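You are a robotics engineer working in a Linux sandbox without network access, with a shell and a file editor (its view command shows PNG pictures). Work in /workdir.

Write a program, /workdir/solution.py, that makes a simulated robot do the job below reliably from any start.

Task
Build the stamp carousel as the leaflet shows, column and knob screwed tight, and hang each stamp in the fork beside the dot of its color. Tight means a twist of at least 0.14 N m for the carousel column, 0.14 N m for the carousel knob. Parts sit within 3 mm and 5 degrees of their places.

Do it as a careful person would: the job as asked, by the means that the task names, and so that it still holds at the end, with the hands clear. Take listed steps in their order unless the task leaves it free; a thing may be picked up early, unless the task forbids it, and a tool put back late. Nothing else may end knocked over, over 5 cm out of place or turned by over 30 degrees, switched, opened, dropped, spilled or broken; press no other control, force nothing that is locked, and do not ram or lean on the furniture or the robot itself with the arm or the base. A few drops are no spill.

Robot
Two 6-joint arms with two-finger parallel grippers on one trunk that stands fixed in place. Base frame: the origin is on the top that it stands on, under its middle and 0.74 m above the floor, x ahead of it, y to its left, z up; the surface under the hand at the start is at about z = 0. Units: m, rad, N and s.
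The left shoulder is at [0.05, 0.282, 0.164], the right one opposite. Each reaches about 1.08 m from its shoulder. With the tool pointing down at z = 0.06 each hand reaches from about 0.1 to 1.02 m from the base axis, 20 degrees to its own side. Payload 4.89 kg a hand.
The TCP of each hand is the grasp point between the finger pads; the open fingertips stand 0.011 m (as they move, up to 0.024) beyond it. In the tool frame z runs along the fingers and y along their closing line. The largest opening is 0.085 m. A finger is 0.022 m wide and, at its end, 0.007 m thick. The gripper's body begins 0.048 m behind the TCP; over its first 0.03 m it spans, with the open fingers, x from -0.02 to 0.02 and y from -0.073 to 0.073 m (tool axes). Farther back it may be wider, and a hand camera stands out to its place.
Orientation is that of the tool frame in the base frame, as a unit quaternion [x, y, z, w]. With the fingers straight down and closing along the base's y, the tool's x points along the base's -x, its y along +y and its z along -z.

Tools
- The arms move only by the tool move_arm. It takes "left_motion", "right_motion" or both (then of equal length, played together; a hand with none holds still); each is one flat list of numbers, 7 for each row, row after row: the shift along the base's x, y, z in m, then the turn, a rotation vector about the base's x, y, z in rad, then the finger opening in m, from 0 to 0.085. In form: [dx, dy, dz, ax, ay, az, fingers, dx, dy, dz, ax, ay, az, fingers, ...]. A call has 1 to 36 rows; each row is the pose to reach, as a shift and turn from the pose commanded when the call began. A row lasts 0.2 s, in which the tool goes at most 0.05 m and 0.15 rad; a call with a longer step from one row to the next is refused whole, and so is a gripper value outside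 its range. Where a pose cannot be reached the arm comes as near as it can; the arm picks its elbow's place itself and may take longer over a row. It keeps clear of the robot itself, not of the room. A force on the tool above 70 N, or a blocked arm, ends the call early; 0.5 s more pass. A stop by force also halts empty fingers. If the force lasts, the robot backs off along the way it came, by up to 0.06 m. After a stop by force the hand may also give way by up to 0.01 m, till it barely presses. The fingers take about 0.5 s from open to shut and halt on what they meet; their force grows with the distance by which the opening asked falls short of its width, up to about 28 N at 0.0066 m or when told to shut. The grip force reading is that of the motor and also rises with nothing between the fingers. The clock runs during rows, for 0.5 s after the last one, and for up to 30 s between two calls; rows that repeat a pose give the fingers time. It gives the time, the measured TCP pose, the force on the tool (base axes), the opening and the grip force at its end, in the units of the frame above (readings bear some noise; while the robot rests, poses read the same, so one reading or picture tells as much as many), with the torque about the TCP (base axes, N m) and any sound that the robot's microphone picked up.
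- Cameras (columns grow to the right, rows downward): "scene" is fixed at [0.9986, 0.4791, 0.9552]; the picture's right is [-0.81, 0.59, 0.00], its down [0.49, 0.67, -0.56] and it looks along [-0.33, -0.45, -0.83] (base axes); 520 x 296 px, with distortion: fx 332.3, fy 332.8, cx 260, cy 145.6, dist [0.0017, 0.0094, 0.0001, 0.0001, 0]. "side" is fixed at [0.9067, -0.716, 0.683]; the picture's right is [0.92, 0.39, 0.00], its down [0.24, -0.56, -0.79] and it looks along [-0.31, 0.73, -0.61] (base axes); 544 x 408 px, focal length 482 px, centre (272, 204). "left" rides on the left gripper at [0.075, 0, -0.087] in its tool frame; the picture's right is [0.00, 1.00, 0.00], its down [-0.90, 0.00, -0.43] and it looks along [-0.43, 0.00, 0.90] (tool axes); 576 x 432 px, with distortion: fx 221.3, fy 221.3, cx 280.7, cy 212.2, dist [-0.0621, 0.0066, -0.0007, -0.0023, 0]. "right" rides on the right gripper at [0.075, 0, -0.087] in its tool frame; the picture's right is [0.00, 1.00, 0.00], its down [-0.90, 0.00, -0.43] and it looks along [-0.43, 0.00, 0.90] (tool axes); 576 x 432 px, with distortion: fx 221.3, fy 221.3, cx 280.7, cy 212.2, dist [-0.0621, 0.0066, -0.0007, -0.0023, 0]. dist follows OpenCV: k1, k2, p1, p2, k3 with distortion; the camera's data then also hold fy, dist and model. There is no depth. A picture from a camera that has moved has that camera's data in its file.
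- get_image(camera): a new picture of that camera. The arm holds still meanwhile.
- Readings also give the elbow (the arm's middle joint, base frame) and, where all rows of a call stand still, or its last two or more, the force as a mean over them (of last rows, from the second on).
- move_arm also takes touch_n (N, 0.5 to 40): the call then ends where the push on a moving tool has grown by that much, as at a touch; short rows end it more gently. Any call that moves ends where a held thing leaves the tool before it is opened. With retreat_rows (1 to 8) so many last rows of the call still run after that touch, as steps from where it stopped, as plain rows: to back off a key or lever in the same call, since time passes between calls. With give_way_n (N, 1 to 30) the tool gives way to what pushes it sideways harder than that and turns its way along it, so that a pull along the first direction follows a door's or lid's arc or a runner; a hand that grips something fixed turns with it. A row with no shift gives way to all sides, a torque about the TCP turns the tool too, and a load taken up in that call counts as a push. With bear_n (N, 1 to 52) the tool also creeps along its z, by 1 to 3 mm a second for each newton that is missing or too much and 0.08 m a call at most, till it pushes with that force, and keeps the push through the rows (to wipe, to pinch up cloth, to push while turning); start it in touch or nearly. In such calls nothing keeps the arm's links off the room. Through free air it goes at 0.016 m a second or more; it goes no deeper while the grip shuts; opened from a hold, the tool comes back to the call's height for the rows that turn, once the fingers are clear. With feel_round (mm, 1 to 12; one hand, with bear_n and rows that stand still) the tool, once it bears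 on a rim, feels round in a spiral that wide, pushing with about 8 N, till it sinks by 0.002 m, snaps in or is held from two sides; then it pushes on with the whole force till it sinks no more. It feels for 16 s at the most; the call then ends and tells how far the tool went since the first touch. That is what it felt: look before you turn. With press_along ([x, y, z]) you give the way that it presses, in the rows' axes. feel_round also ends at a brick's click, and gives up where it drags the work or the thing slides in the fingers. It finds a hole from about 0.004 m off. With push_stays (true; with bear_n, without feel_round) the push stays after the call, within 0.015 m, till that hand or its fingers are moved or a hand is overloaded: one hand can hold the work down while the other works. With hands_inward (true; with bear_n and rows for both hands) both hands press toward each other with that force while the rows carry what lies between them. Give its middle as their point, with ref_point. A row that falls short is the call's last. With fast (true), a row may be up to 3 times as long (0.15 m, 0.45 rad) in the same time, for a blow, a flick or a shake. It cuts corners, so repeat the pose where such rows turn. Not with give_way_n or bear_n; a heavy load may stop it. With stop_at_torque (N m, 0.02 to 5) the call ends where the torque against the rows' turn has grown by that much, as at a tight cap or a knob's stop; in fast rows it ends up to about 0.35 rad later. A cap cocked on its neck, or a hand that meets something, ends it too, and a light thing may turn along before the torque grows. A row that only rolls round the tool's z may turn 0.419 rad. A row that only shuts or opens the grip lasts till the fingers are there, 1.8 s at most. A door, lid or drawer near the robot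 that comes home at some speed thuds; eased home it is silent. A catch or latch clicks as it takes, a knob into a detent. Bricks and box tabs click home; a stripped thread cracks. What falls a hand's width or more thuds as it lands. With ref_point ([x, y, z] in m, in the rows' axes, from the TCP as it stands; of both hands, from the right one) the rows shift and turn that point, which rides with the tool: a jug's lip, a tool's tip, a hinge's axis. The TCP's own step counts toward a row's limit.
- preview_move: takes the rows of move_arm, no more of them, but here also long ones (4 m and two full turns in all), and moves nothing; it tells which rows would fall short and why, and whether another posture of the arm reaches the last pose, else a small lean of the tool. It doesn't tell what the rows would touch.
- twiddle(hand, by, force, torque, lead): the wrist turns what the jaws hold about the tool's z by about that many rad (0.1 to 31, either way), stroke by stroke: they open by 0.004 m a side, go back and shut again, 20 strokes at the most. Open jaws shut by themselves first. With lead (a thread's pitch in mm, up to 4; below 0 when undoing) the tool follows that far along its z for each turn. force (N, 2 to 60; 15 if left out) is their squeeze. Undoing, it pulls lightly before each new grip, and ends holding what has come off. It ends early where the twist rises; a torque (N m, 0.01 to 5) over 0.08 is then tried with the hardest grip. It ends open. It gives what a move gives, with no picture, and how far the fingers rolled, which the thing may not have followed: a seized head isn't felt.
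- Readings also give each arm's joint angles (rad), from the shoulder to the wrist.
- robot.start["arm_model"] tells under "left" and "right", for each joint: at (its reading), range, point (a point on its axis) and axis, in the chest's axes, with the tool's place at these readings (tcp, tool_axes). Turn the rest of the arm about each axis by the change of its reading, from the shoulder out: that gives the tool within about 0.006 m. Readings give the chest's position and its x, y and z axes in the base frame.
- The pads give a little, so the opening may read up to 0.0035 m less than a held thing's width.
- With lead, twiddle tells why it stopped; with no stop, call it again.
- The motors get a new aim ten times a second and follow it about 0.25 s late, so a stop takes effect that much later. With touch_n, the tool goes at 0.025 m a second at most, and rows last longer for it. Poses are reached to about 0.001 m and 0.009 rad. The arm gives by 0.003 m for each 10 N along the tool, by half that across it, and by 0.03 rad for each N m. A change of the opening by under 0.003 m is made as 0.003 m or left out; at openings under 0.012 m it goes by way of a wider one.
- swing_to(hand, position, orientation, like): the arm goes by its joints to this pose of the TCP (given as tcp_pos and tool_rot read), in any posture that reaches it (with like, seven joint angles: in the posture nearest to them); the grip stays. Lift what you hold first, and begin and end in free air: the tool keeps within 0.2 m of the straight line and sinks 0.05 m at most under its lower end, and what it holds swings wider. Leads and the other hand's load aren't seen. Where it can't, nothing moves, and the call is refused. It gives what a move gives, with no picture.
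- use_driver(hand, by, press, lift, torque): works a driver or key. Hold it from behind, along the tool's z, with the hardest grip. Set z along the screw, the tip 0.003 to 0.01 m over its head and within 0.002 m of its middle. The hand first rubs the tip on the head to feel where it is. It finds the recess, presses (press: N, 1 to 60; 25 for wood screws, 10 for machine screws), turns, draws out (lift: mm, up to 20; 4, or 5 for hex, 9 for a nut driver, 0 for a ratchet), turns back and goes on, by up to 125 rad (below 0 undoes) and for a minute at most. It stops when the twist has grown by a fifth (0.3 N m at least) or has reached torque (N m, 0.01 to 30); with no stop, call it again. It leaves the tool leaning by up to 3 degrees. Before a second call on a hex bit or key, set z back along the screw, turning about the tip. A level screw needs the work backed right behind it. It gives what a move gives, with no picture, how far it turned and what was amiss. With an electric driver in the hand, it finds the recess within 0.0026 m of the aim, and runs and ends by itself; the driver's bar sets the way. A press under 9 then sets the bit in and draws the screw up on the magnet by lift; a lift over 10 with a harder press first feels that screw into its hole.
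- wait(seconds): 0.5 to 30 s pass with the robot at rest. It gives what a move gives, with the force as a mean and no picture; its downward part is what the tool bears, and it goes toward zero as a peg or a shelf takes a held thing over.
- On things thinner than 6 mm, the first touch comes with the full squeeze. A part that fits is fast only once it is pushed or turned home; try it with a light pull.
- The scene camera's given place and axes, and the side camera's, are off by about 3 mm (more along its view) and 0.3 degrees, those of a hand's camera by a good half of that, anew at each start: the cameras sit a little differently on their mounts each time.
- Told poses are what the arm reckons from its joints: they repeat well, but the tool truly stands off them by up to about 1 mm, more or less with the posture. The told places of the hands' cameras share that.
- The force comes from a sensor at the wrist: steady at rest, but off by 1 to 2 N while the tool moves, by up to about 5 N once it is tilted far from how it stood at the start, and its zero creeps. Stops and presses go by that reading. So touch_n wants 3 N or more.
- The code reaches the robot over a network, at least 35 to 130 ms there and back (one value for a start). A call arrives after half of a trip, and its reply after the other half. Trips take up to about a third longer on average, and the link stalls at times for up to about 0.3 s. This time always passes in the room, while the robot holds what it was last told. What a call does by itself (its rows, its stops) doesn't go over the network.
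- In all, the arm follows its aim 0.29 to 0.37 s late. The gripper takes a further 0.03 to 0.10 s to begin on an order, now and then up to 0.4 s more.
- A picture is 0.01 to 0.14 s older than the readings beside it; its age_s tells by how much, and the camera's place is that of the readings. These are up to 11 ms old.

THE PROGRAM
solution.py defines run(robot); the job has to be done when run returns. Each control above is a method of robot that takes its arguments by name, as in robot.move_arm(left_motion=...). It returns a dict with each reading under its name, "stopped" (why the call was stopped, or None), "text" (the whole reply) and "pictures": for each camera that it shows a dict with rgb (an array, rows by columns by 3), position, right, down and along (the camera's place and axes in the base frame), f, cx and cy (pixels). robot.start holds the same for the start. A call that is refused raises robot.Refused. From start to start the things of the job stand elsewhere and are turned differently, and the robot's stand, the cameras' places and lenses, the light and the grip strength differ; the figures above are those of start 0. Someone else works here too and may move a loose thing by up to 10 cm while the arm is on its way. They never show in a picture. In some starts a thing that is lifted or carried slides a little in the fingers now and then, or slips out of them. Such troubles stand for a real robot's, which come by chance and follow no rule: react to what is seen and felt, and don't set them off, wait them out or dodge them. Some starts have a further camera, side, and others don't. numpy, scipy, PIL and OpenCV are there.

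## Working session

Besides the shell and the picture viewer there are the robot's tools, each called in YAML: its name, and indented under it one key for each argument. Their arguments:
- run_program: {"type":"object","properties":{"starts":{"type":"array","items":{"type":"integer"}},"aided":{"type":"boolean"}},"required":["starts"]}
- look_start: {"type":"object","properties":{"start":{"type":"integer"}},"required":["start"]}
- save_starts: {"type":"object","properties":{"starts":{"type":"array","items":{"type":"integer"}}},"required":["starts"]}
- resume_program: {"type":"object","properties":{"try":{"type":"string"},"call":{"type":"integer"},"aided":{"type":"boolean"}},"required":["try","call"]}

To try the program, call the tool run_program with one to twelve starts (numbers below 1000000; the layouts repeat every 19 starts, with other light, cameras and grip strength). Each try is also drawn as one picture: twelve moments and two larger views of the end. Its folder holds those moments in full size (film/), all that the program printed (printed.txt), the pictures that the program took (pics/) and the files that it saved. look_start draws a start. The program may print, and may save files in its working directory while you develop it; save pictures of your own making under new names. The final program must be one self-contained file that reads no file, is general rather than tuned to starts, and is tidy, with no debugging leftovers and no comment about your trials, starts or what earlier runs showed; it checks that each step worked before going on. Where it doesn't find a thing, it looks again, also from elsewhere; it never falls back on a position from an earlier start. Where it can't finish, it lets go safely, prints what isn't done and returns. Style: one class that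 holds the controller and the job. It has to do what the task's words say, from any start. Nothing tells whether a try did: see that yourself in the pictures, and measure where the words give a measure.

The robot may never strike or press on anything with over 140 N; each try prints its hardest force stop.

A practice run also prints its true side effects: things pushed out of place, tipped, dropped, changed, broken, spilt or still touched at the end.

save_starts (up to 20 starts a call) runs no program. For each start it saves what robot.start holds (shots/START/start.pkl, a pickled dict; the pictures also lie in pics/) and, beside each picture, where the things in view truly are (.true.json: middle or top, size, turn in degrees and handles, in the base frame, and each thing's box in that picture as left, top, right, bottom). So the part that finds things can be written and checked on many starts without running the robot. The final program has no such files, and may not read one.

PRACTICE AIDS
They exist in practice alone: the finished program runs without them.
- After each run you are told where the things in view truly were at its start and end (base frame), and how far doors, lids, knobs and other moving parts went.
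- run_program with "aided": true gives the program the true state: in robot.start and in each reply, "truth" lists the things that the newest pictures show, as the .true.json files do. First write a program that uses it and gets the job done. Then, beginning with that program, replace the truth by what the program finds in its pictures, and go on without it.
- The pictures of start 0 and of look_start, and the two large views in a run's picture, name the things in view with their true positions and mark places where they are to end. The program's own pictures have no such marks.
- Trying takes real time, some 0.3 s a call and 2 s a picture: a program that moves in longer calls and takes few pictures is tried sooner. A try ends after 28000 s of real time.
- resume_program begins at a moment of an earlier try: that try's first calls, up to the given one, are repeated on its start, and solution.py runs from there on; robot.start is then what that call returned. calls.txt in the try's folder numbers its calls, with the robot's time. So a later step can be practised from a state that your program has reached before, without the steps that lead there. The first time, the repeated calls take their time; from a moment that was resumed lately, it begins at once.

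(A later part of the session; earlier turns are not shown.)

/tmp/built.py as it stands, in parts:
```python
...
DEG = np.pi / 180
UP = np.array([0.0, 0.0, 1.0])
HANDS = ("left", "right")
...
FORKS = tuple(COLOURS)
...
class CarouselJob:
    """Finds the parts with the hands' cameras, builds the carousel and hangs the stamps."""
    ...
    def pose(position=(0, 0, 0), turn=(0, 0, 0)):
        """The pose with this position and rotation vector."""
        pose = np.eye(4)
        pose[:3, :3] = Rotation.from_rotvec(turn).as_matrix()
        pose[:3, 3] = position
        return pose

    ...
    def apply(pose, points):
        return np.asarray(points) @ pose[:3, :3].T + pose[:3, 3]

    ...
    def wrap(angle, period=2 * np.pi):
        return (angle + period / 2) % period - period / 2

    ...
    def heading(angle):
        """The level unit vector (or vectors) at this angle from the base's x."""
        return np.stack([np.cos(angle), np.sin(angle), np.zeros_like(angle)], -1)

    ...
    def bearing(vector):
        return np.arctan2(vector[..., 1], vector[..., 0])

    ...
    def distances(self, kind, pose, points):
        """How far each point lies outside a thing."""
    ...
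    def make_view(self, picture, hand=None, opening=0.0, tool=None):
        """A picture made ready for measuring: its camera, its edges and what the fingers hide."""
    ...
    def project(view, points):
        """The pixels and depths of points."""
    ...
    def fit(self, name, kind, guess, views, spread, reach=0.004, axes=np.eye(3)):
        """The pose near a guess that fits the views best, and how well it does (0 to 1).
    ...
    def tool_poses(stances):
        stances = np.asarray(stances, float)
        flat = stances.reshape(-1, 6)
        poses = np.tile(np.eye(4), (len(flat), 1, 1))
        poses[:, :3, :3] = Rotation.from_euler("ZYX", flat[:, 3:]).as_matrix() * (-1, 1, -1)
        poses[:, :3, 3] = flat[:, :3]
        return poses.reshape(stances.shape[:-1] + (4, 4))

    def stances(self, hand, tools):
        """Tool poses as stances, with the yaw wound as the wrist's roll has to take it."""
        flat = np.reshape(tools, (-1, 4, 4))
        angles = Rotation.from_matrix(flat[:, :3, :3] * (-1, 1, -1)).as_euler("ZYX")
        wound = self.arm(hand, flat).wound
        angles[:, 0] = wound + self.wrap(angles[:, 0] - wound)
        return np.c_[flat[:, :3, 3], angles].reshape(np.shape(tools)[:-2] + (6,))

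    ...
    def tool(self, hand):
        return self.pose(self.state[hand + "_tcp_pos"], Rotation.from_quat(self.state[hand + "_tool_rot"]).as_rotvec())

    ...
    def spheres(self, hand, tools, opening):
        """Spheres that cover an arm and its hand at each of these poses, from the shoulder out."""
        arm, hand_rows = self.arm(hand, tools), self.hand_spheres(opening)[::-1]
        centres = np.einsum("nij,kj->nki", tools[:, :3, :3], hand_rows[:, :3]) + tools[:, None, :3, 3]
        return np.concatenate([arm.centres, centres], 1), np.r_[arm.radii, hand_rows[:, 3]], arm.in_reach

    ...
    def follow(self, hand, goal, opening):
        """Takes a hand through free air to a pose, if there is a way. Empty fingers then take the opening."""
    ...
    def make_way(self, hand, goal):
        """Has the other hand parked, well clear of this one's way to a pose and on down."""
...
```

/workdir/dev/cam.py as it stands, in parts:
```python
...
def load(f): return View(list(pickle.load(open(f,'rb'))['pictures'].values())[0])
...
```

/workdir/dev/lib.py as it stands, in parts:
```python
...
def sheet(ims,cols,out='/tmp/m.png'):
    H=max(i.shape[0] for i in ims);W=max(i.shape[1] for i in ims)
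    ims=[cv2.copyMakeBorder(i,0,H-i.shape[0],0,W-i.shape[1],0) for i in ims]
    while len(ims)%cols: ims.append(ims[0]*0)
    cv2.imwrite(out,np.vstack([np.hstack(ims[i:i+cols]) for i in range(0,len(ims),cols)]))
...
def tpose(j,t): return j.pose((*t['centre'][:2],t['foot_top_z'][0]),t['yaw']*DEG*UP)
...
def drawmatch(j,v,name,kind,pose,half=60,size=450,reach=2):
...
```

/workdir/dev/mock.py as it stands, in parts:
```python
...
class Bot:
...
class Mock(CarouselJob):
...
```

View /workdir/runs/015_start48/film.png

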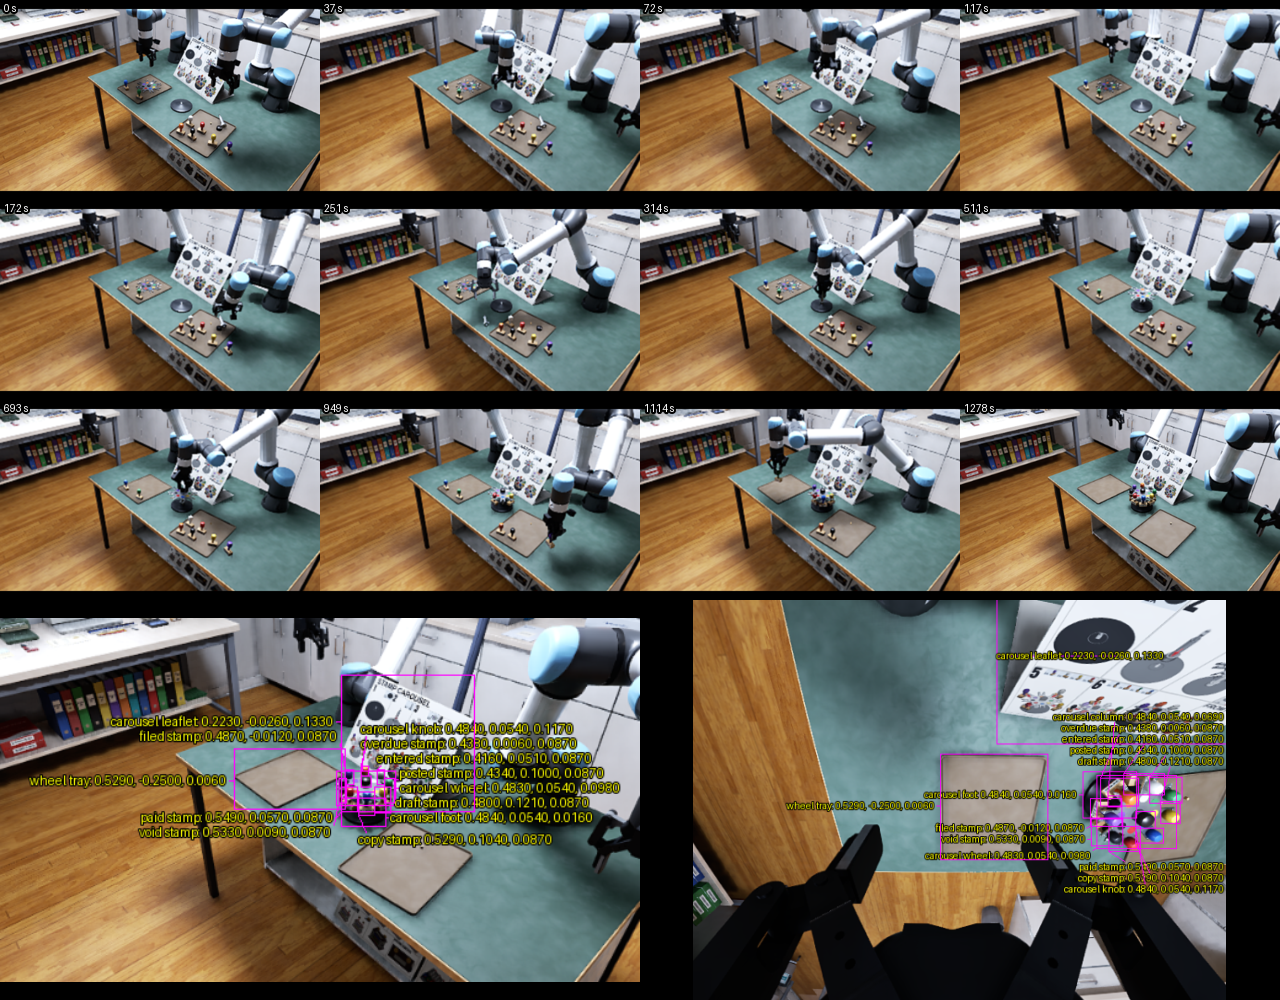

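```bash
cd /workdir; cat >> dev/lib.py <<'EOF'

def job():
    class R: start={}; Refused=Exception
    return CarouselJob(R)
def metas(d):
    M=[]
    with open(f'/workdir/runs/{d}/meta.pkl','rb') as f:
        while True:
            try: M.append(pickle.load(f))
            except EOFError: break
    files=[f for f in sorted(glob.glob(f'/workdir/runs/{d}/pics/*.png'),key=lambda f:int(os.path.basename(f).split('_')[0])) if not os.path.basename(f).startswith('000')]
    T={}
    for m,f in zip(M,files):
        m['file']=f; T.update(m['truth']); m['known']=dict(T)
    return M
def view(j,m):
    t=m['told']; rgb=np.array(Image.open(m['file']).convert('RGB'))
    p=dict(rgb=rgb,position=t[:3,3],right=t[:3,0],down=t[:3,1],along=t[:3,2],f=m['focal'][0],fy=m['focal'][1],cx=m['centre'][0],cy=m['centre'][1],dist=m['dist'])
    v=j.make_view(p,m['cam'],m['opening'],m['tool']) if m['cam'] in HANDS else j.make_view(p)
    v.camera=m['camera']; v.raw=rgb; v.meta=m; v.truth=m['truth']
    return v
def restore(j,m):
    j.things={n:SimpleNamespace(kind=k,pose=p.copy()) for n,(k,p) in m['things'].items()}; j.held=m['held']; j.grip=m['grip']; j.mounted=list(m['mounted']); j.holder=m['cam'] if m['held'] else None
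    if 'tool' in m:
        h=m['cam']; j.state={h+'_tcp_pos':m['tool'][:3,3],h+'_tool_rot':Rotation.from_matrix(m['tool'][:3,:3]).as_quat(),h+'_opening':m['opening']}
EOF
cat > dev/t16.py <<'EOF'
from lib import *
for d in sys.argv[1:]:
    M=metas(d); last=None
    print(d,len(M))
    for m in M:
        t=m['truth'].get('leaflet')
        if t:
            k=(tuple(np.round(t['centre'][:2],3)),t['yaw'])
            if k!=last: print('  ',m['call'],m['cam'],m['tag'][-3:],k,'prev seen',prev if last else None)
            last=k; prev=m['call']
print(M[5]['truth'].get('foot'), [m['truth']['red'] for m in M if m['held']=='red'][:1])
EOF
cd dev; python t16.py 015_start0 015_start4 015_start21 015_start44 015_start50 015_start48; sed -n 1,12p ../runs/015_start48/calls.txt | cut -c1-200
```

```text
015_start0 123
   1 scene ['survey', 'overview', 'photograph'] ((np.float64(0.202), np.float64(0.064)), 78.0) prev seen None
   16 right ['look_round', 'view_of', 'photograph'] ((np.float64(0.206), np.float64(0.065)), 77.0) prev seen 10
015_start4 39
   1 scene ['survey', 'overview', 'photograph'] ((np.float64(0.211), np.float64(0.007)), 74.0) prev seen None
015_start21 39
   16 right ['look_round', 'view_of', 'photograph'] ((np.float64(0.191), np.float64(-0.034)), 89.0) prev seen None
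   31 left ['look_round', 'view_of', 'photograph'] ((np.float64(0.197), np.float64(-0.036)), 91.0) prev seen 28
015_start44 59
   16 right ['look_round', 'view_of', 'photograph'] ((np.float64(0.234), np.float64(0.086)), 90.0) prev seen None
015_start50 47
   16 right ['look_round', 'view_of', 'photograph'] ((np.float64(0.182), np.float64(0.006)), 91.0) prev seen None
   81 left ['look_round', 'view_of', 'photograph'] ((np.float64(0.182), np.float64(0.005)), 92.0) prev seen 74
015_start48 115
   1 scene ['survey', 'overview', 'photograph'] ((np.float64(0.205), np.float64(-0.028)), 80.0) prev seen None
   31 left ['look_round', 'view_of', 'photograph'] ((np.float64(0.223), np.float64(-0.026)), 84.0) prev seen 28
{'name': 'carousel foot', 'centre': [0.486, 0.052, 0.016], 'size': [0.132, 0.132, 0.031], 'yaw': -92.0, 'tilt': 0, 'foot_top_z': [0.0, 0.031]} [{'name': 'paid stamp', 'centre': [0.589, 0.054, 0.136], 'size': [0.044, 0.024, 0.068], 'yaw': 83.0, 'tilt': 2, 'foot_top_z': [0.102, 0.171]}]
1 0.1 s get_image
2 1.6 s move_arm
3 4.0 s move_arm
4 4.0 s get_image
5 5.4 s move_arm
6 7.7 s move_arm
7 7.8 s get_image
8 9.5 s move_arm
9 11.8 s move_arm
10 11.9 s get_image
11 13.2 s move_arm
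12 15.5 s move_arm
```

```bash
cd /workdir; cat dev/mock.py; sed -n 26,33p runs/015_start48/calls.txt; cat runs/015_start48/pics/$(ls runs/015_start48/pics | grep json | sed -n 12p) | head -c 900
```

```text
from lib import *
import traceback
class Refused(Exception): pass
class Bot:
    Refused=Refused
    def __init__(s,st): s.start={k:v for k,v in st.items() if k!='pictures'}; s.s=dict(s.start,stopped=None,text=''); s.t=0; s.worst=(1,'')
    def move_arm(s,**k):
        j=s.j; h='left' if 'left_motion' in k else 'right'; rows=np.array(k[h+'_motion']).reshape(-1,7); assert len(rows)<=36
        d=np.diff(np.vstack([np.zeros(7),rows]),axis=0); assert np.linalg.norm(d[:,:3],axis=1).max()<.0501
        s.t+=len(rows)*.2+.6; T=j.tool(h); s.s=dict(s.s,stopped=None)
        if 'stop_at_torque' in k: s.s['stopped']='torque'; return s.s
        P=np.array([j.pose(T[:3,3]+r[:3],r[3:6])@j.pose(turn=Rotation.from_matrix(T[:3,:3]).as_rotvec()) for r in rows])
        if 'touch_n' in k and j.held:
            n=j.held; z=(P[-1]@j.grip); lo=j.apply(z,j.shapes[j.things[n].kind].points)[:,2].min(); fl=j.ground(z[:3,3])
            if n in SEATS and np.linalg.norm(z[:2,3]-j.things['foot'].pose[:2,3])<.003: fl=SEATS[n][1]; lo=z[2,3]
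            if lo<fl: P[-1,2,3]+=fl-lo; s.s['stopped']='touch'
        if 'touch_n' not in k and len(rows)>4:
            ig=[n for n in j.things if np.linalg.norm((j.middle(n)-P[0,:3,3])[:2])<.04 or np.linalg.norm((j.middle(n)-P[-1,:3,3])[:2])<.04]
            g=j.clearance(h,P,j.opening(h),ig).min()
            if g<s.worst[0]: s.worst=(round(float(g),3),h,traceback.extract_stack()[-5].name,j.step)
        s.s[h+'_tcp_pos']=P[-1,:3,3]; s.s[h+'_tool_rot']=Rotation.from_matrix(P[-1,:3,:3]).as_quat()
        w=rows[-1,6]
        if w==0:
            n=j.held or min((n for n in j.things if j.things[n].kind in GRIPS),key=lambda n:j.distances(j.things[n].kind,j.things[n].pose,j.apply(P[-1],[(0,0,.02)]))[0]); w=GRIPS[j.things[n].kind][0]
        s.s[h+'_opening']=w; return s.s
    def twiddle(s,**k): s.t+=80; return dict(s.s,text='too hard')
class Mock(CarouselJob):
    step=''
    def photograph(s,c): s.robot.t+=2; return 1
    def track(s,n,v): return True
    def track_others(s,n,v): pass
    def fit(s,n,k,g,*a): return g,.9
    def check_grip(s,v): pass
    def turn_to_label(s,n,v): return True
    def take(s,h,n,g,*a):
        s.step=n; t=s.stances(h,g)[4]/DEG; s.log.append(f'{n[:3]}:{h[0]}'+(f'{t:.0f}' if abs(t)>1 else '')+(f'[{r*1000:.0f}]' if (r:=s.room(h,n,g[None])[0])<.005 else '')); return super().take(h,n,g,*a)
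    def view_of(s,h,p,a,d):
        v=super().view_of(h,p,a,d)
        if v is None: s.log.append(f'NOVIEW({h},{len(s.viewpoints(h,p,a,d))},{s.clearance(h,s.tool(h),.085):.3f})')
        return v
    def seek(s,n): raise RuntimeError('seek')
    def route(s,h,g,o,alone=False):
        r=super().route(h,g,o,alone)
        if r is None and os.environ.get('V'):
            a,b=s.stances(h,[s.tool(h),g]); print('noroute',h,s.step,a.round(2),b.round(2),s.clearance(h,np.array([s.tool(h),g]),o).round(3))
            for rise in (0,.15):
                c=np.array([a,a,b,b]); c[1:3,2]=max(a[2],b[2])+rise; w=s.tool_poses(np.vstack([s.steps(p,q,.04,.3) for p,q in zip(c,c[1:])]))
                print((s.clearance(h,w,o)*1000).astype(int),(s.clearance(h,w,o,('leaflet',))*1000).astype(int).min())
            print('other',s.stances('left',s.tool('left')).round(2),s.between_arms(h,np.array([s.tool(h),g]),s.tool('left')[None]))
            for sh in (0,1):
              for inw in (0,.25,.45):
                c=(a,b)[sh]; hub=np.r_[c[:2]+inw*(s.shoulder(h)[:2]-c[:2]),.24,c[3],0,0]; w=s.tool_poses(s.steps(c,hub,.04,.3)); print(sh,inw,(s.clearance(h,w,o)*1000).astype(int),s.between_arms(h,w,s.tool('left')[None]).min().round(3))
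            raise SystemExit
        return r
    def plan(s,n,hands,leans,goals,ignore=()):
        r=super().plan(n,hands,leans,goals,ignore)
        if os.environ.get('P')==n:
            G,_=s.grasps(n,leans); inv=np.linalg.inv(s.things[n].pose)
            print(n,leans,s.middle(n).round(3),round(s.bearing(s.things[n].pose[:3,2])/DEG),r and (r.hand,r.goal[:2,3].round(2)),[(h,round(s.room(h,n,G).max(),3),round(s.room(h,n,G,('leaflet',)).max(),3),round(s.room(h,n,goals[:,None]@inv@G[::3],ignore).max(),3)) for h in hands])
            s.cnt=getattr(s,'cnt',0)+1
            if s.cnt>int(os.environ.get('N',5)): raise SystemExit
        return r
    def park(s,h,o):
        super().park(h,o); s.log.append('P'+h[0] if h in s.parked else 'NOPARK')
    def survey(s):
        for h in HANDS: s.glide(h,s.raised(s.tool(h),.378-s.tool(h)[2,3]))
        s.robot.worst=(1,'')
        for h in HANDS[::-1]: s.log.append(str(len(s.look_round(h,s.middle('foot'),0,3,.34)+s.look_round(h,s.middle('foot'),45*DEG,4,.24))))
        for n in ('first tray','second tray'): s.log.append(str(len(s.look_round(s.nearest_hand(s.middle(n)),s.middle(n),45*DEG,4,.34))))
if __name__=='__main__':
  K=pickle.load(open('known.pkl','rb')) if os.path.exists('known.pkl') else {}
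  LF=pickle.load(open('/tmp/LF.pkl','rb'))
  for L in map(int,sys.argv[1:]):
    t0=time.time(); b=Bot(pickle.load(open(f'/workdir/shots/{L}/start.pkl','rb'))); j=Mock(b); b.j=j; j.log=[]; T=layout(L)
    for n,t in T.items():
        kind='tray' if 'tray' in n else 'stamp' if n in FORKS else n; pose=tpose(j,t)
        if kind=='column' and t['tilt']>20: pose=j.pose((*t['centre'][:2],0),{0:-67,1:-158,6:27,9:-108,10:-128,12:133,18:91}.get(L,t['yaw'])*DEG*UP)@j.pose((-.048,0,.0185),(0,t['tilt']*DEG,0))
        j.things[{'stamp tray':'first tray','wheel tray':'second tray'}.get(n,n)]=SimpleNamespace(kind=kind,pose=pose)
    if L in LF: j.things['leaflet']=SimpleNamespace(kind='leaflet',pose=LF[L])
    if L in K: j.things=K[L]
    j.work(); print(L,' '.join(j.log),'| worst',b.worst,f't={b.t:.0f} cpu={time.time()-t0:.0f}',flush=True)
26 44.5 s get_image
27 48.3 s move_arm
28 48.4 s get_image
29 57.2 s move_arm
30 62.4 s move_arm
31 62.5 s get_image
32 67.0 s move_arm
33 67.1 s get_image
{"position": [0.5526, 0.1635, 0.3289], "right": [0.8643, -0.503, -0.0022], "down": [-0.4537, -0.7813, 0.4286], "along": [-0.2172, -0.3695, -0.9035], "f": 221.3, "cx": 280.7, "cy": 212.2, "fy": 221.3, "dist": [-0.0621, 0.0066, -0.0007, -0.0023, 0], "model": "radial", "age_s": 0.085}
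```

```bash
cd /workdir/dev; cat > t17.py <<'EOF'
from mock import *
for d,c0 in (('015_start48',28),('015_start21',28),('015_start0',10),('015_start50',74)):
    M=metas(d); m=[x for x in M if x['call']==c0][0]; nxt=[x for x in M if x['call']>c0 and x['cam'] in HANDS][0]
    b=Bot(dict(pictures=0)); j=Mock(b); b.j=j; j.log=[]
    restore(j,nxt); 
    st={}
    for x in M:
        if x['call']<=c0 and x['cam'] in HANDS:
            h=x['cam']; st.update({h+'_tcp_pos':x['tool'][:3,3],h+'_tool_rot':Rotation.from_matrix(x['tool'][:3,:3]).as_quat(),h+'_opening':.085})
    b.s.update(st); j.state=dict(b.s)
    t=m['known'].get('leaflet'); P=j.things['leaflet'].pose
    print(d,'est',P[:2,3].round(4),round(j.bearing(P[:3,0])/DEG,1),'true',t['centre'],t['yaw'],t['size'])
    oc=j.command
    def cmd(h,sh,**o):
        T=j.tool(h); Ps=np.array([j.pose(T[:3,3]+r[:3],r[3:6])@j.pose(turn=Rotation.from_matrix(T[:3,:3]).as_rotvec()) for r in sh])
        C,R,_=j.spheres(h,Ps,.085); g=j.distances('leaflet',P,C.reshape(-1,3)).reshape(len(Ps),-1)-R
        i,k=np.unravel_index(g.argmin(),g.shape); print('  ',h,len(sh),j.stances(h,T).round(2),'->',j.stances(h,Ps[-1]).round(2),'gap',g.min().round(4),'row',i,'sphere',k,C[i,k].round(3))
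        return oc(h,sh,**o)
    j.command=cmd
    if c0>10: j.parked={'left'}
    j.make_way(nxt['cam'],nxt['tool']); j.follow(nxt['cam'],nxt['tool'],.085)
EOF
python t17.py
```

```text
015_start48 est [ 0.2041 -0.0284] 79.8 true [0.205, -0.028, 0.133] 80.0 [0.42, 0.193, 0.265]
   right 21 [0.5  0.04 0.15 2.36 0.   0.  ] -> [ 0.76 -0.42  0.36  0.    0.   -0.  ] gap 0.0071 row 13 sphere 8 [ 0.099 -0.283  0.27 ]
   left 19 [ 0.56  0.35  0.38 -0.    0.   -0.  ] -> [0.51 0.   0.24 2.09 0.   0.  ] gap 0.0953 row 0 sphere 7 [0.072 0.283 0.248]
015_start21 est [ 0.1939 -0.0331] 89.0 true [0.191, -0.034, 0.133] 89.0 [0.42, 0.193, 0.265]
   right 21 [ 0.49  0.01  0.15  2.36 -0.    0.  ] -> [ 0.46 -0.42  0.36  0.    0.   -0.  ] gap 0.0132 row 18 sphere 3 [ 0.113 -0.271  0.163]
   left 19 [ 0.62  0.38  0.38  0.    0.   -0.  ] -> [ 0.51 -0.03  0.24  2.09 -0.    0.  ] gap 0.0663 row 0 sphere 8 [0.091 0.285 0.276]Traceback (most recent call last):
  File "/workdir/dev/t17.py", line 11, in <module>
    t=m['known'].get('leaflet'); P=j.things['leaflet'].pose
                                   ~~~~~~~~^^^^^^^^^^^
KeyError: 'leaflet'
```

```bash
cd /workdir/dev; cat > t18.py <<'EOF'
from lib import *
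j=job()
def path(a,b,n=40): return j.tool_poses(np.linspace(a,b,n))
ev=[('48','right',[.5,.04,.15,2.36,0,0],[.76,-.42,.36,0,0,0],(.205,-.028,80),(.223,-.026,84)),
    ('21','right',[.49,.01,.15,2.36,0,0],[.46,-.42,.36,0,0,0],(.191,-.034,89),(.197,-.036,91))]
for n,h,a,b,p0,p1 in ev:
    Ps=path(a,b); C,R,_=j.spheres(h,Ps,.085)
    for p in (p0,p1):
        P=j.pose((p[0],p[1],0),p[2]*DEG*UP); g=j.distances('leaflet',P,C.reshape(-1,3)).reshape(len(Ps),-1)-R
        print(n,p,'per sphere',(g.min(0)[:14]*1000).astype(int))
        i=g[:,3].argmin(); print('    local sphere3 path',[tuple(((C[i,3]-P[:3,3])@P[:3,:3]*1000).round().astype(int).tolist()) for i in (0,20,30,39)])
        print('    local sphere8 path',[tuple(((C[i,8]-P[:3,3])@P[:3,:3]*1000).round().astype(int).tolist()) for i in (0,20,30,39)])
EOF
python t18.py; python - <<'EOF'
import cv2,glob
fs=sorted(glob.glob('/workdir/runs/015_start48/film/*.png'))
print([cv2.imread(f).shape for f in fs[:1]])
import os
print(os.listdir('/workdir/start0/pics'))
EOF
ls /workdir/shots/*/pics/*side.png | head -20
```

```text
48 (0.205, -0.028, 80) per sphere [115  78  44  15  36  22  13   9   7  14  30  51  73  92]
    local sphere3 path [(-298, 185, 163), (-262, 126, 163), (-255, 95, 163), (-253, 72, 163)]
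    local sphere8 path [(-281, 139, 267), (-271, 90, 272), (-269, 55, 270), (-274, 19, 263)]
48 (0.223, -0.026, 84) per sphere [130  96  65  41  60  42  26  16  11  16  30  50  73  98]
    local sphere3 path [(-288, 223, 163), (-256, 161, 163), (-251, 131, 163), (-251, 107, 163)]
    local sphere8 path [(-275, 176, 267), (-268, 126, 272), (-269, 91, 270), (-276, 56, 263)]
21 (0.191, -0.034, 89) per sphere [112  75  40  10  32  24  17  10  12  25  45  68  88 106]
    local sphere3 path [(-256, 211, 163), (-233, 154, 163), (-231, 113, 163), (-238, 74, 163)]
    local sphere8 path [(-252, 169, 270), (-255, 160, 276), (-249, 140, 273), (-248, 109, 272)]
21 (0.197, -0.036, 91) per sphere [116  80  47  19  40  32  24  18  21  34  53  76  95 112]
    local sphere3 path [(-247, 226, 163), (-226, 169, 163), (-224, 127, 163), (-234, 88, 163)]
    local sphere8 path [(-244, 183, 270), (-247, 175, 276), (-242, 154, 273), (-242, 124, 272)]
[(400, 640, 3)]
['000_scene.png', '000_left.json', '000_left.png', '000_scene.json', '000_right.png', '000_side.json', '000_right.json', '000_side.png']
/workdir/shots/0/pics/000_side.png
/workdir/shots/1/pics/000_side.png
/workdir/shots/10/pics/000_side.png
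/workdir/shots/11/pics/000_side.png
/workdir/shots/12/pics/000_side.png
/workdir/shots/13/pics/000_side.png
/workdir/shots/14/pics/000_side.png
/workdir/shots/15/pics/000_side.png
/workdir/shots/16/pics/000_side.png
/workdir/shots/17/pics/000_side.png
/workdir/shots/18/pics/000_side.png
/workdir/shots/2/pics/000_side.png
/workdir/shots/3/pics/000_side.png
/workdir/shots/4/pics/000_side.png
/workdir/shots/5/pics/000_side.png
/workdir/shots/6/pics/000_side.png
/workdir/shots/7/pics/000_side.png
/workdir/shots/8/pics/000_side.png
/workdir/shots/9/pics/000_side.png
```

```bash
cd /workdir/dev; cat > t19.py <<'EOF'
from lib import *
j=job(); ims=[]
for L in (2,10,13,14):
    st=pickle.load(open(f'/workdir/shots/{L}/start.pkl','rb')); j.state=st
    p=st['pictures']['side']; v=j.make_view(p); sc=2
    im=cv2.resize(p['rgb'][:,:,::-1],None,fx=sc,fy=sc,interpolation=cv2.INTER_CUBIC)
    for h in HANDS:
        C,R,_=j.spheres(h,j.tool(h)[None],.085); uv,dp=j.project(v,C[0])
        for k in list(range(0,4))+list(range(4,45,3)): cv2.circle(im,tuple(((uv[k]+.5)*sc).astype(int)),int(R[k]*v.focal[0]/dp[k]*sc),(0,0,255),1,cv2.LINE_AA)
    ims.append(im[:560,100:900])
sheet(ims,2)
EOF
python t19.py
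```

```text
(no output)
```

View /tmp/m.png

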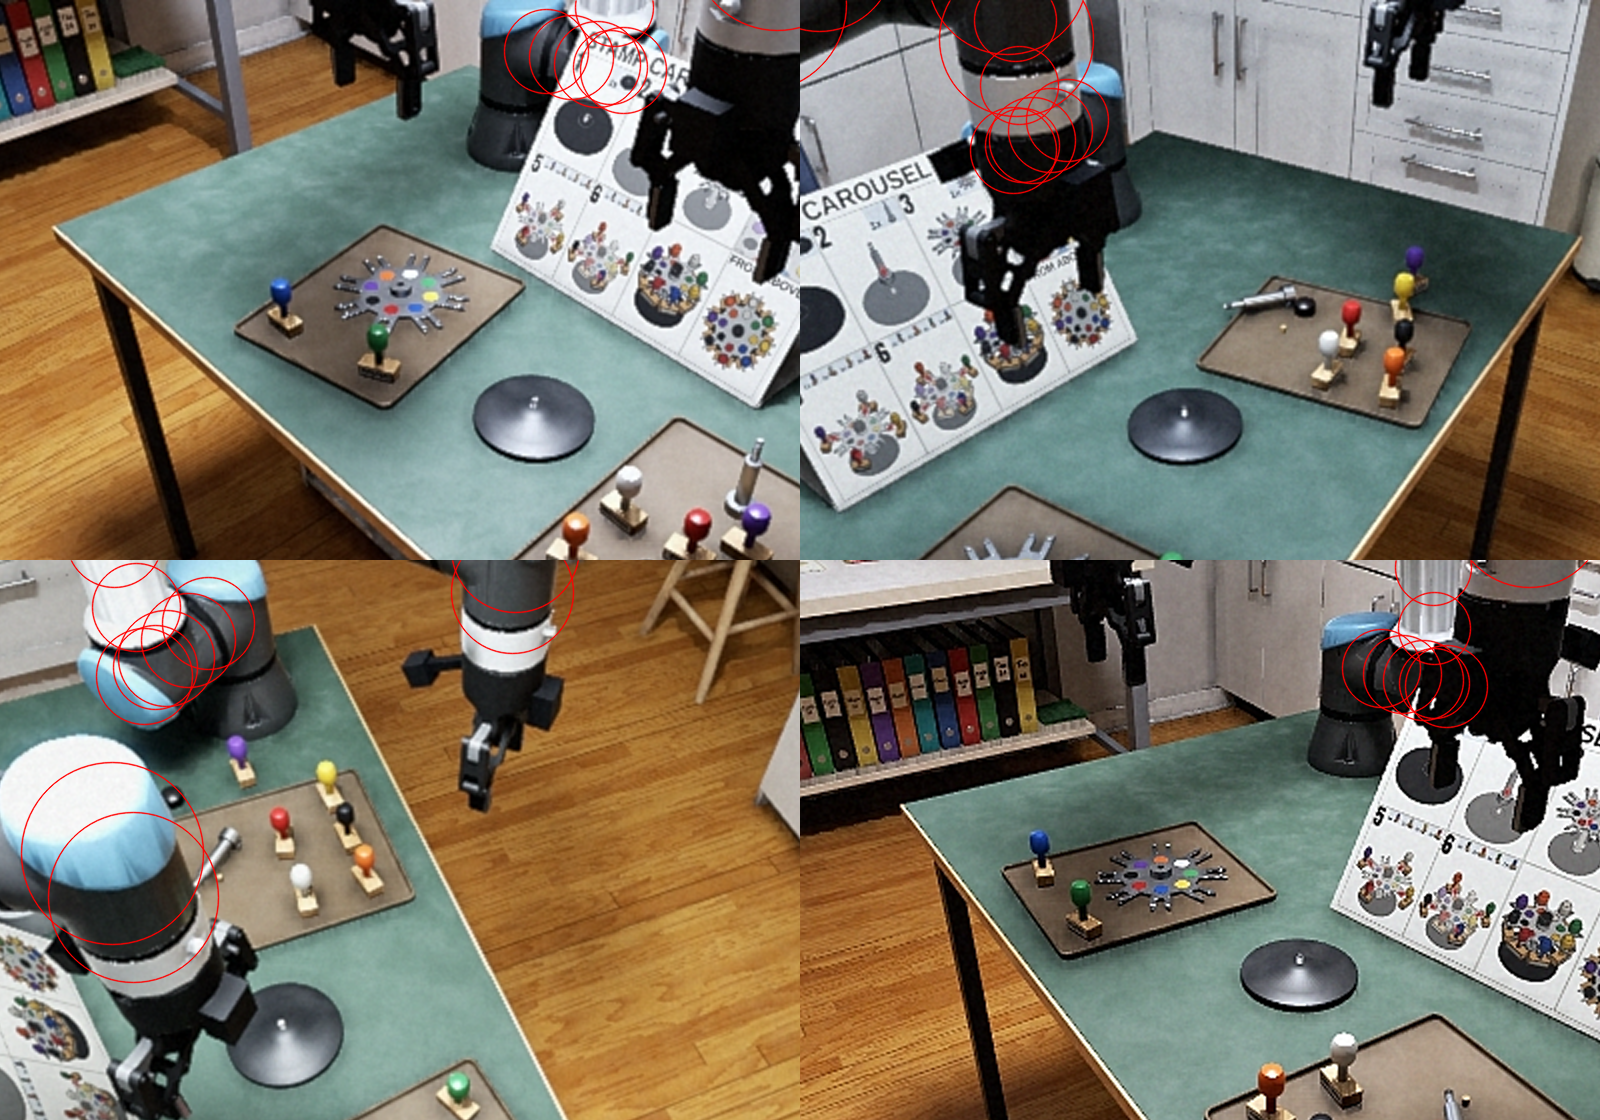

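```bash
cd /workdir/dev; cat > t19.py <<'EOF'
from lib import *
j=job(); ims=[]
for L,cam,h in ((13,'side','left'),(13,'side','right'),(10,'side','right'),(2,'side','right'),(13,'scene','left'),(0,'scene','left')):
    st=pickle.load(open(f'/workdir/shots/{L}/start.pkl','rb')); j.state=st
    p=st['pictures'][cam]; v=j.make_view(p)
    C,R,_=j.spheres(h,j.tool(h)[None],.085); uv,dp=j.project(v,C[0]); c=j.project(v,j.apply(j.tool(h),[(0,0,-.08)]))[0][0]
    sc=2200*dp[-20]/v.focal[0]
    im=cv2.resize((255*(p['rgb'][:,:,::-1]/255.)**.6).astype(np.uint8),None,fx=sc,fy=sc,interpolation=cv2.INTER_CUBIC)
    for k in list(range(41,len(R))): cv2.circle(im,tuple(((uv[k]+.5)*sc).astype(int)),int(R[k]*v.focal[0]/dp[k]*sc),(0,0,255),1,cv2.LINE_AA)
    x,y=(c*sc).astype(int); ims.append(cv2.copyMakeBorder(im,2000,2000,2000,2000,0)[y+1720:y+2280,x+1750:x+2250])
sheet(ims,3)
EOF
python t19.py
```

```text
(no output)
```

View /tmp/m.png

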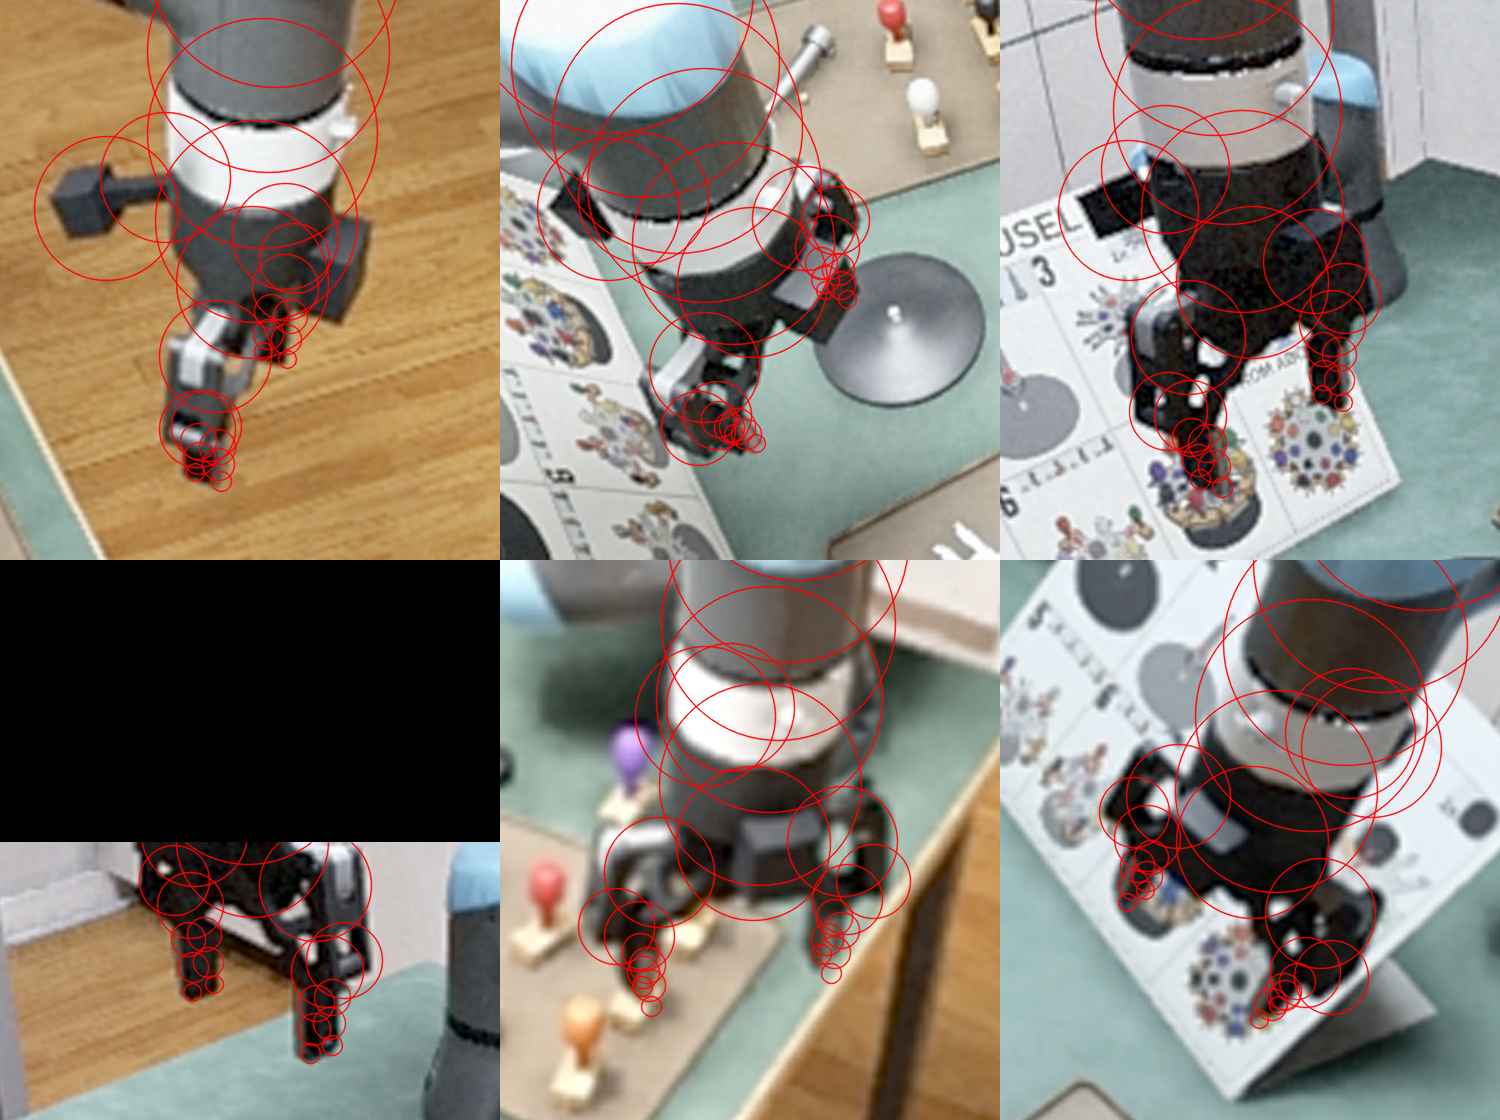

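```bash
cd /workdir/dev; cat > t20.py <<'EOF'
from lib import *
j=job(); ims=[]
for d,calls in (('015_start0',(247,363,392,422)),('015_start48',(322,360))):
    M=metas(d)
    for m in M:
        if m['call'] in calls:
            restore(j,m); v=view(j,m); n=j.held
            ims.append(drawmatch(j,v,n,'stamp',j.things[n].pose,half=75,size=520,reach=2))
sheet(ims,3)
EOF
python t20.py
```

```text
(no output)
```

View /tmp/m.png

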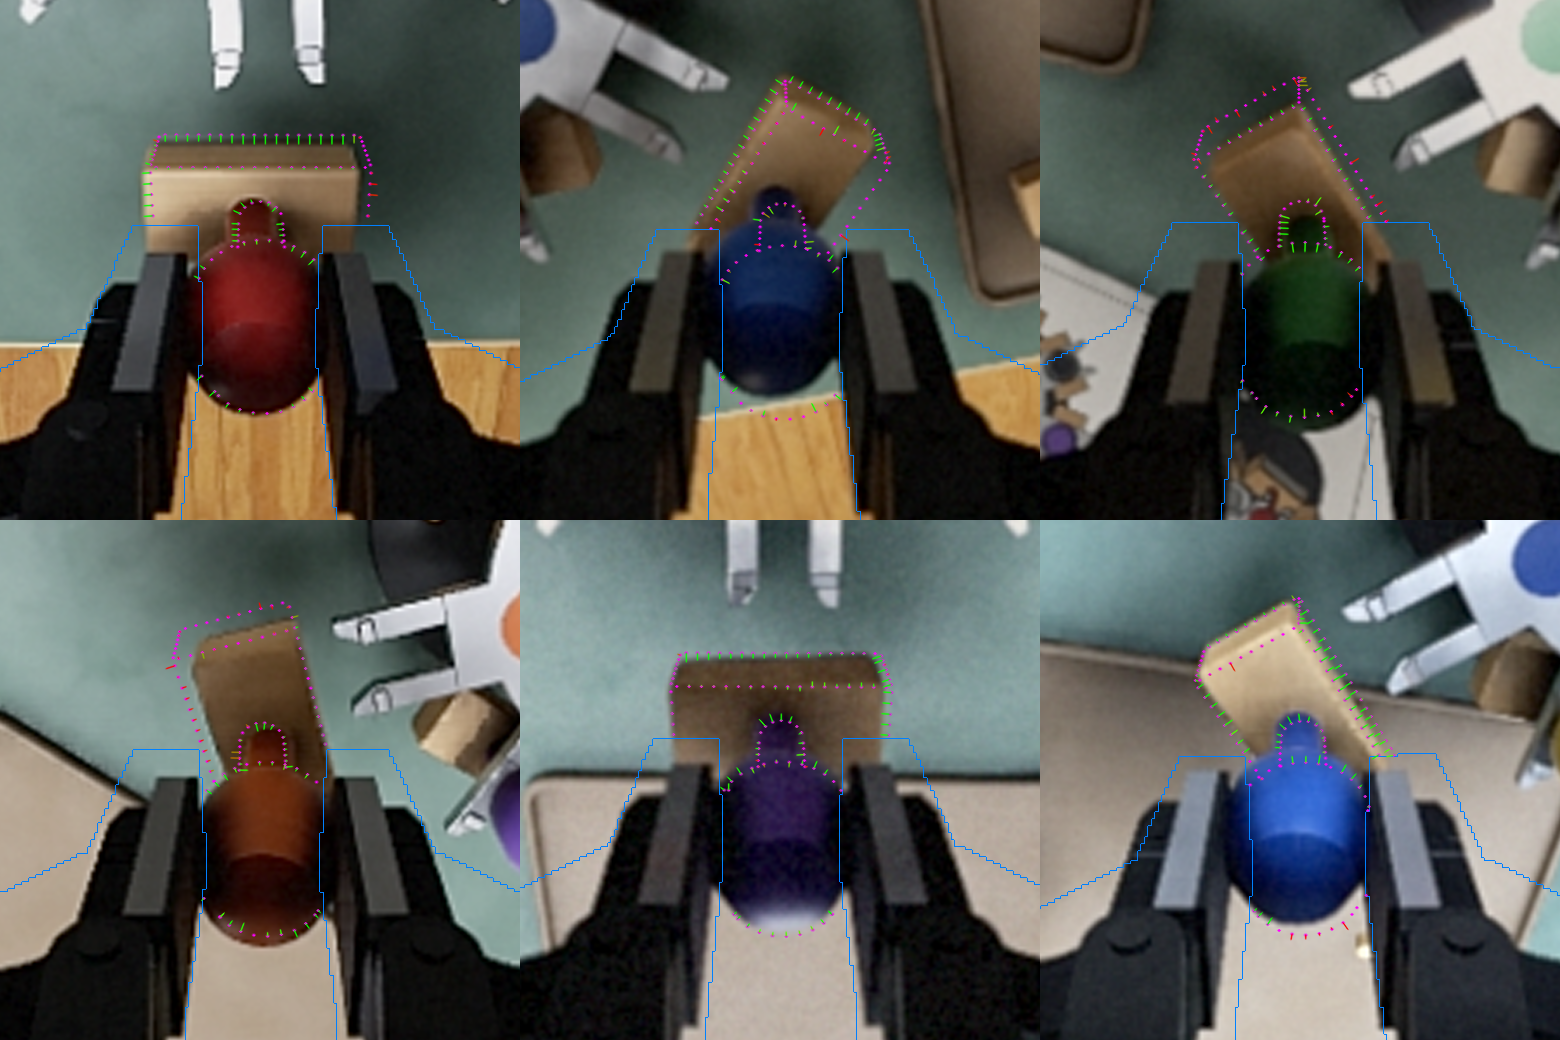

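```bash
cd /workdir/dev; cat > t21.py <<'EOF'
from lib import *
j=job()
for d in ('015_start0','015_start48'):
    M=metas(d); prev=None
    for i,m in enumerate(M):
        n=m['held']
        if n in FORKS and M[i-1]['held']!=n:
            t=m['truth'][n]; T=m['tool']; t0=M[i-1]['known'][n]; T0=M[i-1]['tool']
            ty=j.bearing(T[:3,0])/DEG; rel=j.wrap(t['yaw']-ty,180); rel0=j.wrap(t0['yaw']-j.bearing(T0[:3,0])/DEG,180)
            g=m['grip']; plan=j.wrap(j.bearing((T@g)[:3,0])/DEG-ty,180)
            c=(np.array(t['centre'])-T[:3,3])@T[:3,:3]*1000; cp=j.apply(g,(0,0,.034))*1000
            later=[x for x in M[i:] if n in x['mounted'] and n in x['truth']][0]; w=later['known']['wheel']; tl=later['truth'][n]
            want=w['yaw']+45*FORKS.index(n)+90; r=np.array(tl['centre'][:2])-w['centre'][:2]; fk=j.heading((want-90)*DEG)[:2]
            print(d[4:],n[:3],m['cam'][0],'plan %.1f true before %.1f held %.1f tilt %d'%(plan,rel0,rel,t['tilt']),'centre in tool',c.round(1),'plan',cp.round(1),'| final yaw err %.0f r %.1f lat %.1f'%(j.wrap(tl['yaw']-want,360),r@fk*1000,(fk[0]*r[1]-fk[1]*r[0])*1000))
EOF
python t21.py
```

```text
start0 red l plan 89.9 true before 89.3 held 89.1 tilt 2 centre in tool [ 0.7 -0.4 35.2] plan [-0.  -0.1 34.9] | final yaw err -1 r 67.1 lat 0.7
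start0 yel l plan 89.7 true before 88.7 held 88.6 tilt 1 centre in tool [ 0.1 -0.  35.9] plan [-0.3  0.  35.4] | final yaw err 0 r 66.1 lat 0.7
start0 whi l plan -89.8 true before -89.6 held -89.4 tilt 1 centre in tool [ 0.8  0.3 34.6] plan [-0.1  0.  34.7] | final yaw err 2 r 66.1 lat 0.7
start0 pur l plan 89.9 true before 89.5 held 89.5 tilt 1 centre in tool [ 0.5 -0.4 35.4] plan [ 0.1  0.1 34.9] | final yaw err 0 r 66.0 lat -0.3
start0 blu r plan -30.1 true before -29.8 held -29.4 tilt 1 centre in tool [ 1.8 -0.  36.9] plan [ 0.1  0.  35.4] | final yaw err -3 r 65.8 lat -0.2
start0 gre r plan 29.8 true before 29.7 held 30.4 tilt 0 centre in tool [-1.9 -0.3 35.7] plan [-0.1 -0.1 35.3] | final yaw err -7 r 65.4 lat -0.9
start0 ora l plan 15.0 true before 14.4 held 14.1 tilt 3 centre in tool [-1.3  0.5 35.8] plan [ 0.2 -0.2 35.1] | final yaw err 4 r 65.8 lat -1.1
start0 bla l plan 30.1 true before 29.0 held 29.1 tilt 2 centre in tool [-0.3  0.5 36.4] plan [ 0.5 -0.2 36.2] | final yaw err 4 r 67.4 lat 0.3
start48 red l plan 89.8 true before 89.6 held 82.9 tilt 2 centre in tool [-0.4  0.5 35.6] plan [-0.   0.1 34.8] | final yaw err -1 r 67.0 lat 1.0
start48 yel l plan 89.8 true before 89.7 held 88.6 tilt 1 centre in tool [-0.3  0.4 37.4] plan [-0.3  0.2 35.6] | final yaw err -1 r 67.0 lat 1.0
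start48 whi l plan 89.9 true before 89.3 held -89.9 tilt 1 centre in tool [-1.1 -0.1 36. ] plan [-0.6  0.1 34.9] | final yaw err -1 r 68.0 lat 1.0
start48 pur l plan 89.8 true before -88.0 held -88.2 tilt 1 centre in tool [-0.2  0.3 35.4] plan [-0.2 -0.  35.2] | final yaw err -2 r 66.0 lat -0.2
start48 blu r plan 30.1 true before 30.1 held 30.5 tilt 0 centre in tool [ 1.1  0.1 36. ] plan [-0.1 -0.  35.2] | final yaw err 3 r 67.9 lat 0.5
start48 gre l plan 29.9 true before 30.4 held 30.6 tilt 1 centre in tool [ 1.4 -0.6 37.5] plan [-0.4  0.  35.7] | final yaw err 2 r 67.2 lat -0.2
start48 ora l plan -30.0 true before -30.8 held -29.8 tilt 1 centre in tool [-0.5 -0.6 37. ] plan [-0.4  0.1 35.4] | final yaw err 1 r 65.8 lat -0.2
start48 bla l plan 15.2 true before 14.2 held 14.9 tilt 1 centre in tool [ 0.3  0.6 36.4] plan [ 0.  -0.3 35.2] | final yaw err 1 r 67.3 lat 1.2
```

```bash
cd /workdir/dev; cat > t22.py <<'EOF'
from lib import *
j=job(); ims=[]
# most side-on close views of stamps / column / wheel / knob
rows=[]
for d in ('015_start0','015_start48','015_start44','015_start21','015_start4','015_start50'):
    for m in metas(d):
        if m['cam'] not in HANDS: continue
        for n,t in m['truth'].items():
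            if n in FORKS or n in('column','wheel','knob'):
                r=np.array(t['centre'])-m['camera'][:3,3]; dist=np.linalg.norm(r); el=np.degrees(np.arcsin(-r[2]/dist))
                if (r/dist)@m['camera'][:3,2]>.72 and n in m['things'] and t['tilt']<5: rows.append((n,dist,el,m))
for sel,k in ((FORKS,6),(('column',),2),(('wheel',),2),(('knob',),2)):
    R=sorted([r for r in rows if r[0] in sel and r[2]<48],key=lambda r:r[1]+.002*r[2])[:k]
    for n,dist,el,m in R:
        restore(j,m); v=view(j,m); kind=j.things[n].kind; P=tpose(j,m['truth'][n]); P,s=j.fit(n,kind,P,[v],(.01,.01,1e-4,.002,.002,.1))
        half=(.05 if kind!='wheel' else .09)*221/dist*1.15*(0.5 if kind=='knob' else 1)
        ims.append(drawmatch(j,v,n,kind,P,half=round(half),size=400)); print(n,round(dist,3),round(el),round(s,2))
sheet(ims,4)
EOF
python t22.py
```

```text
red 0.187 37 0.57
red 0.213 26 0.76
red 0.183 47 0.69
white 0.23 24 0.66
red 0.206 39 0.65
red 0.206 39 0.69
column 0.132 -2 0.57
column 0.13 2 0.65
wheel 0.167 47 0.76
wheel 0.179 47 0.78
knob 0.141 47 0.79
knob 0.147 45 0.82
```

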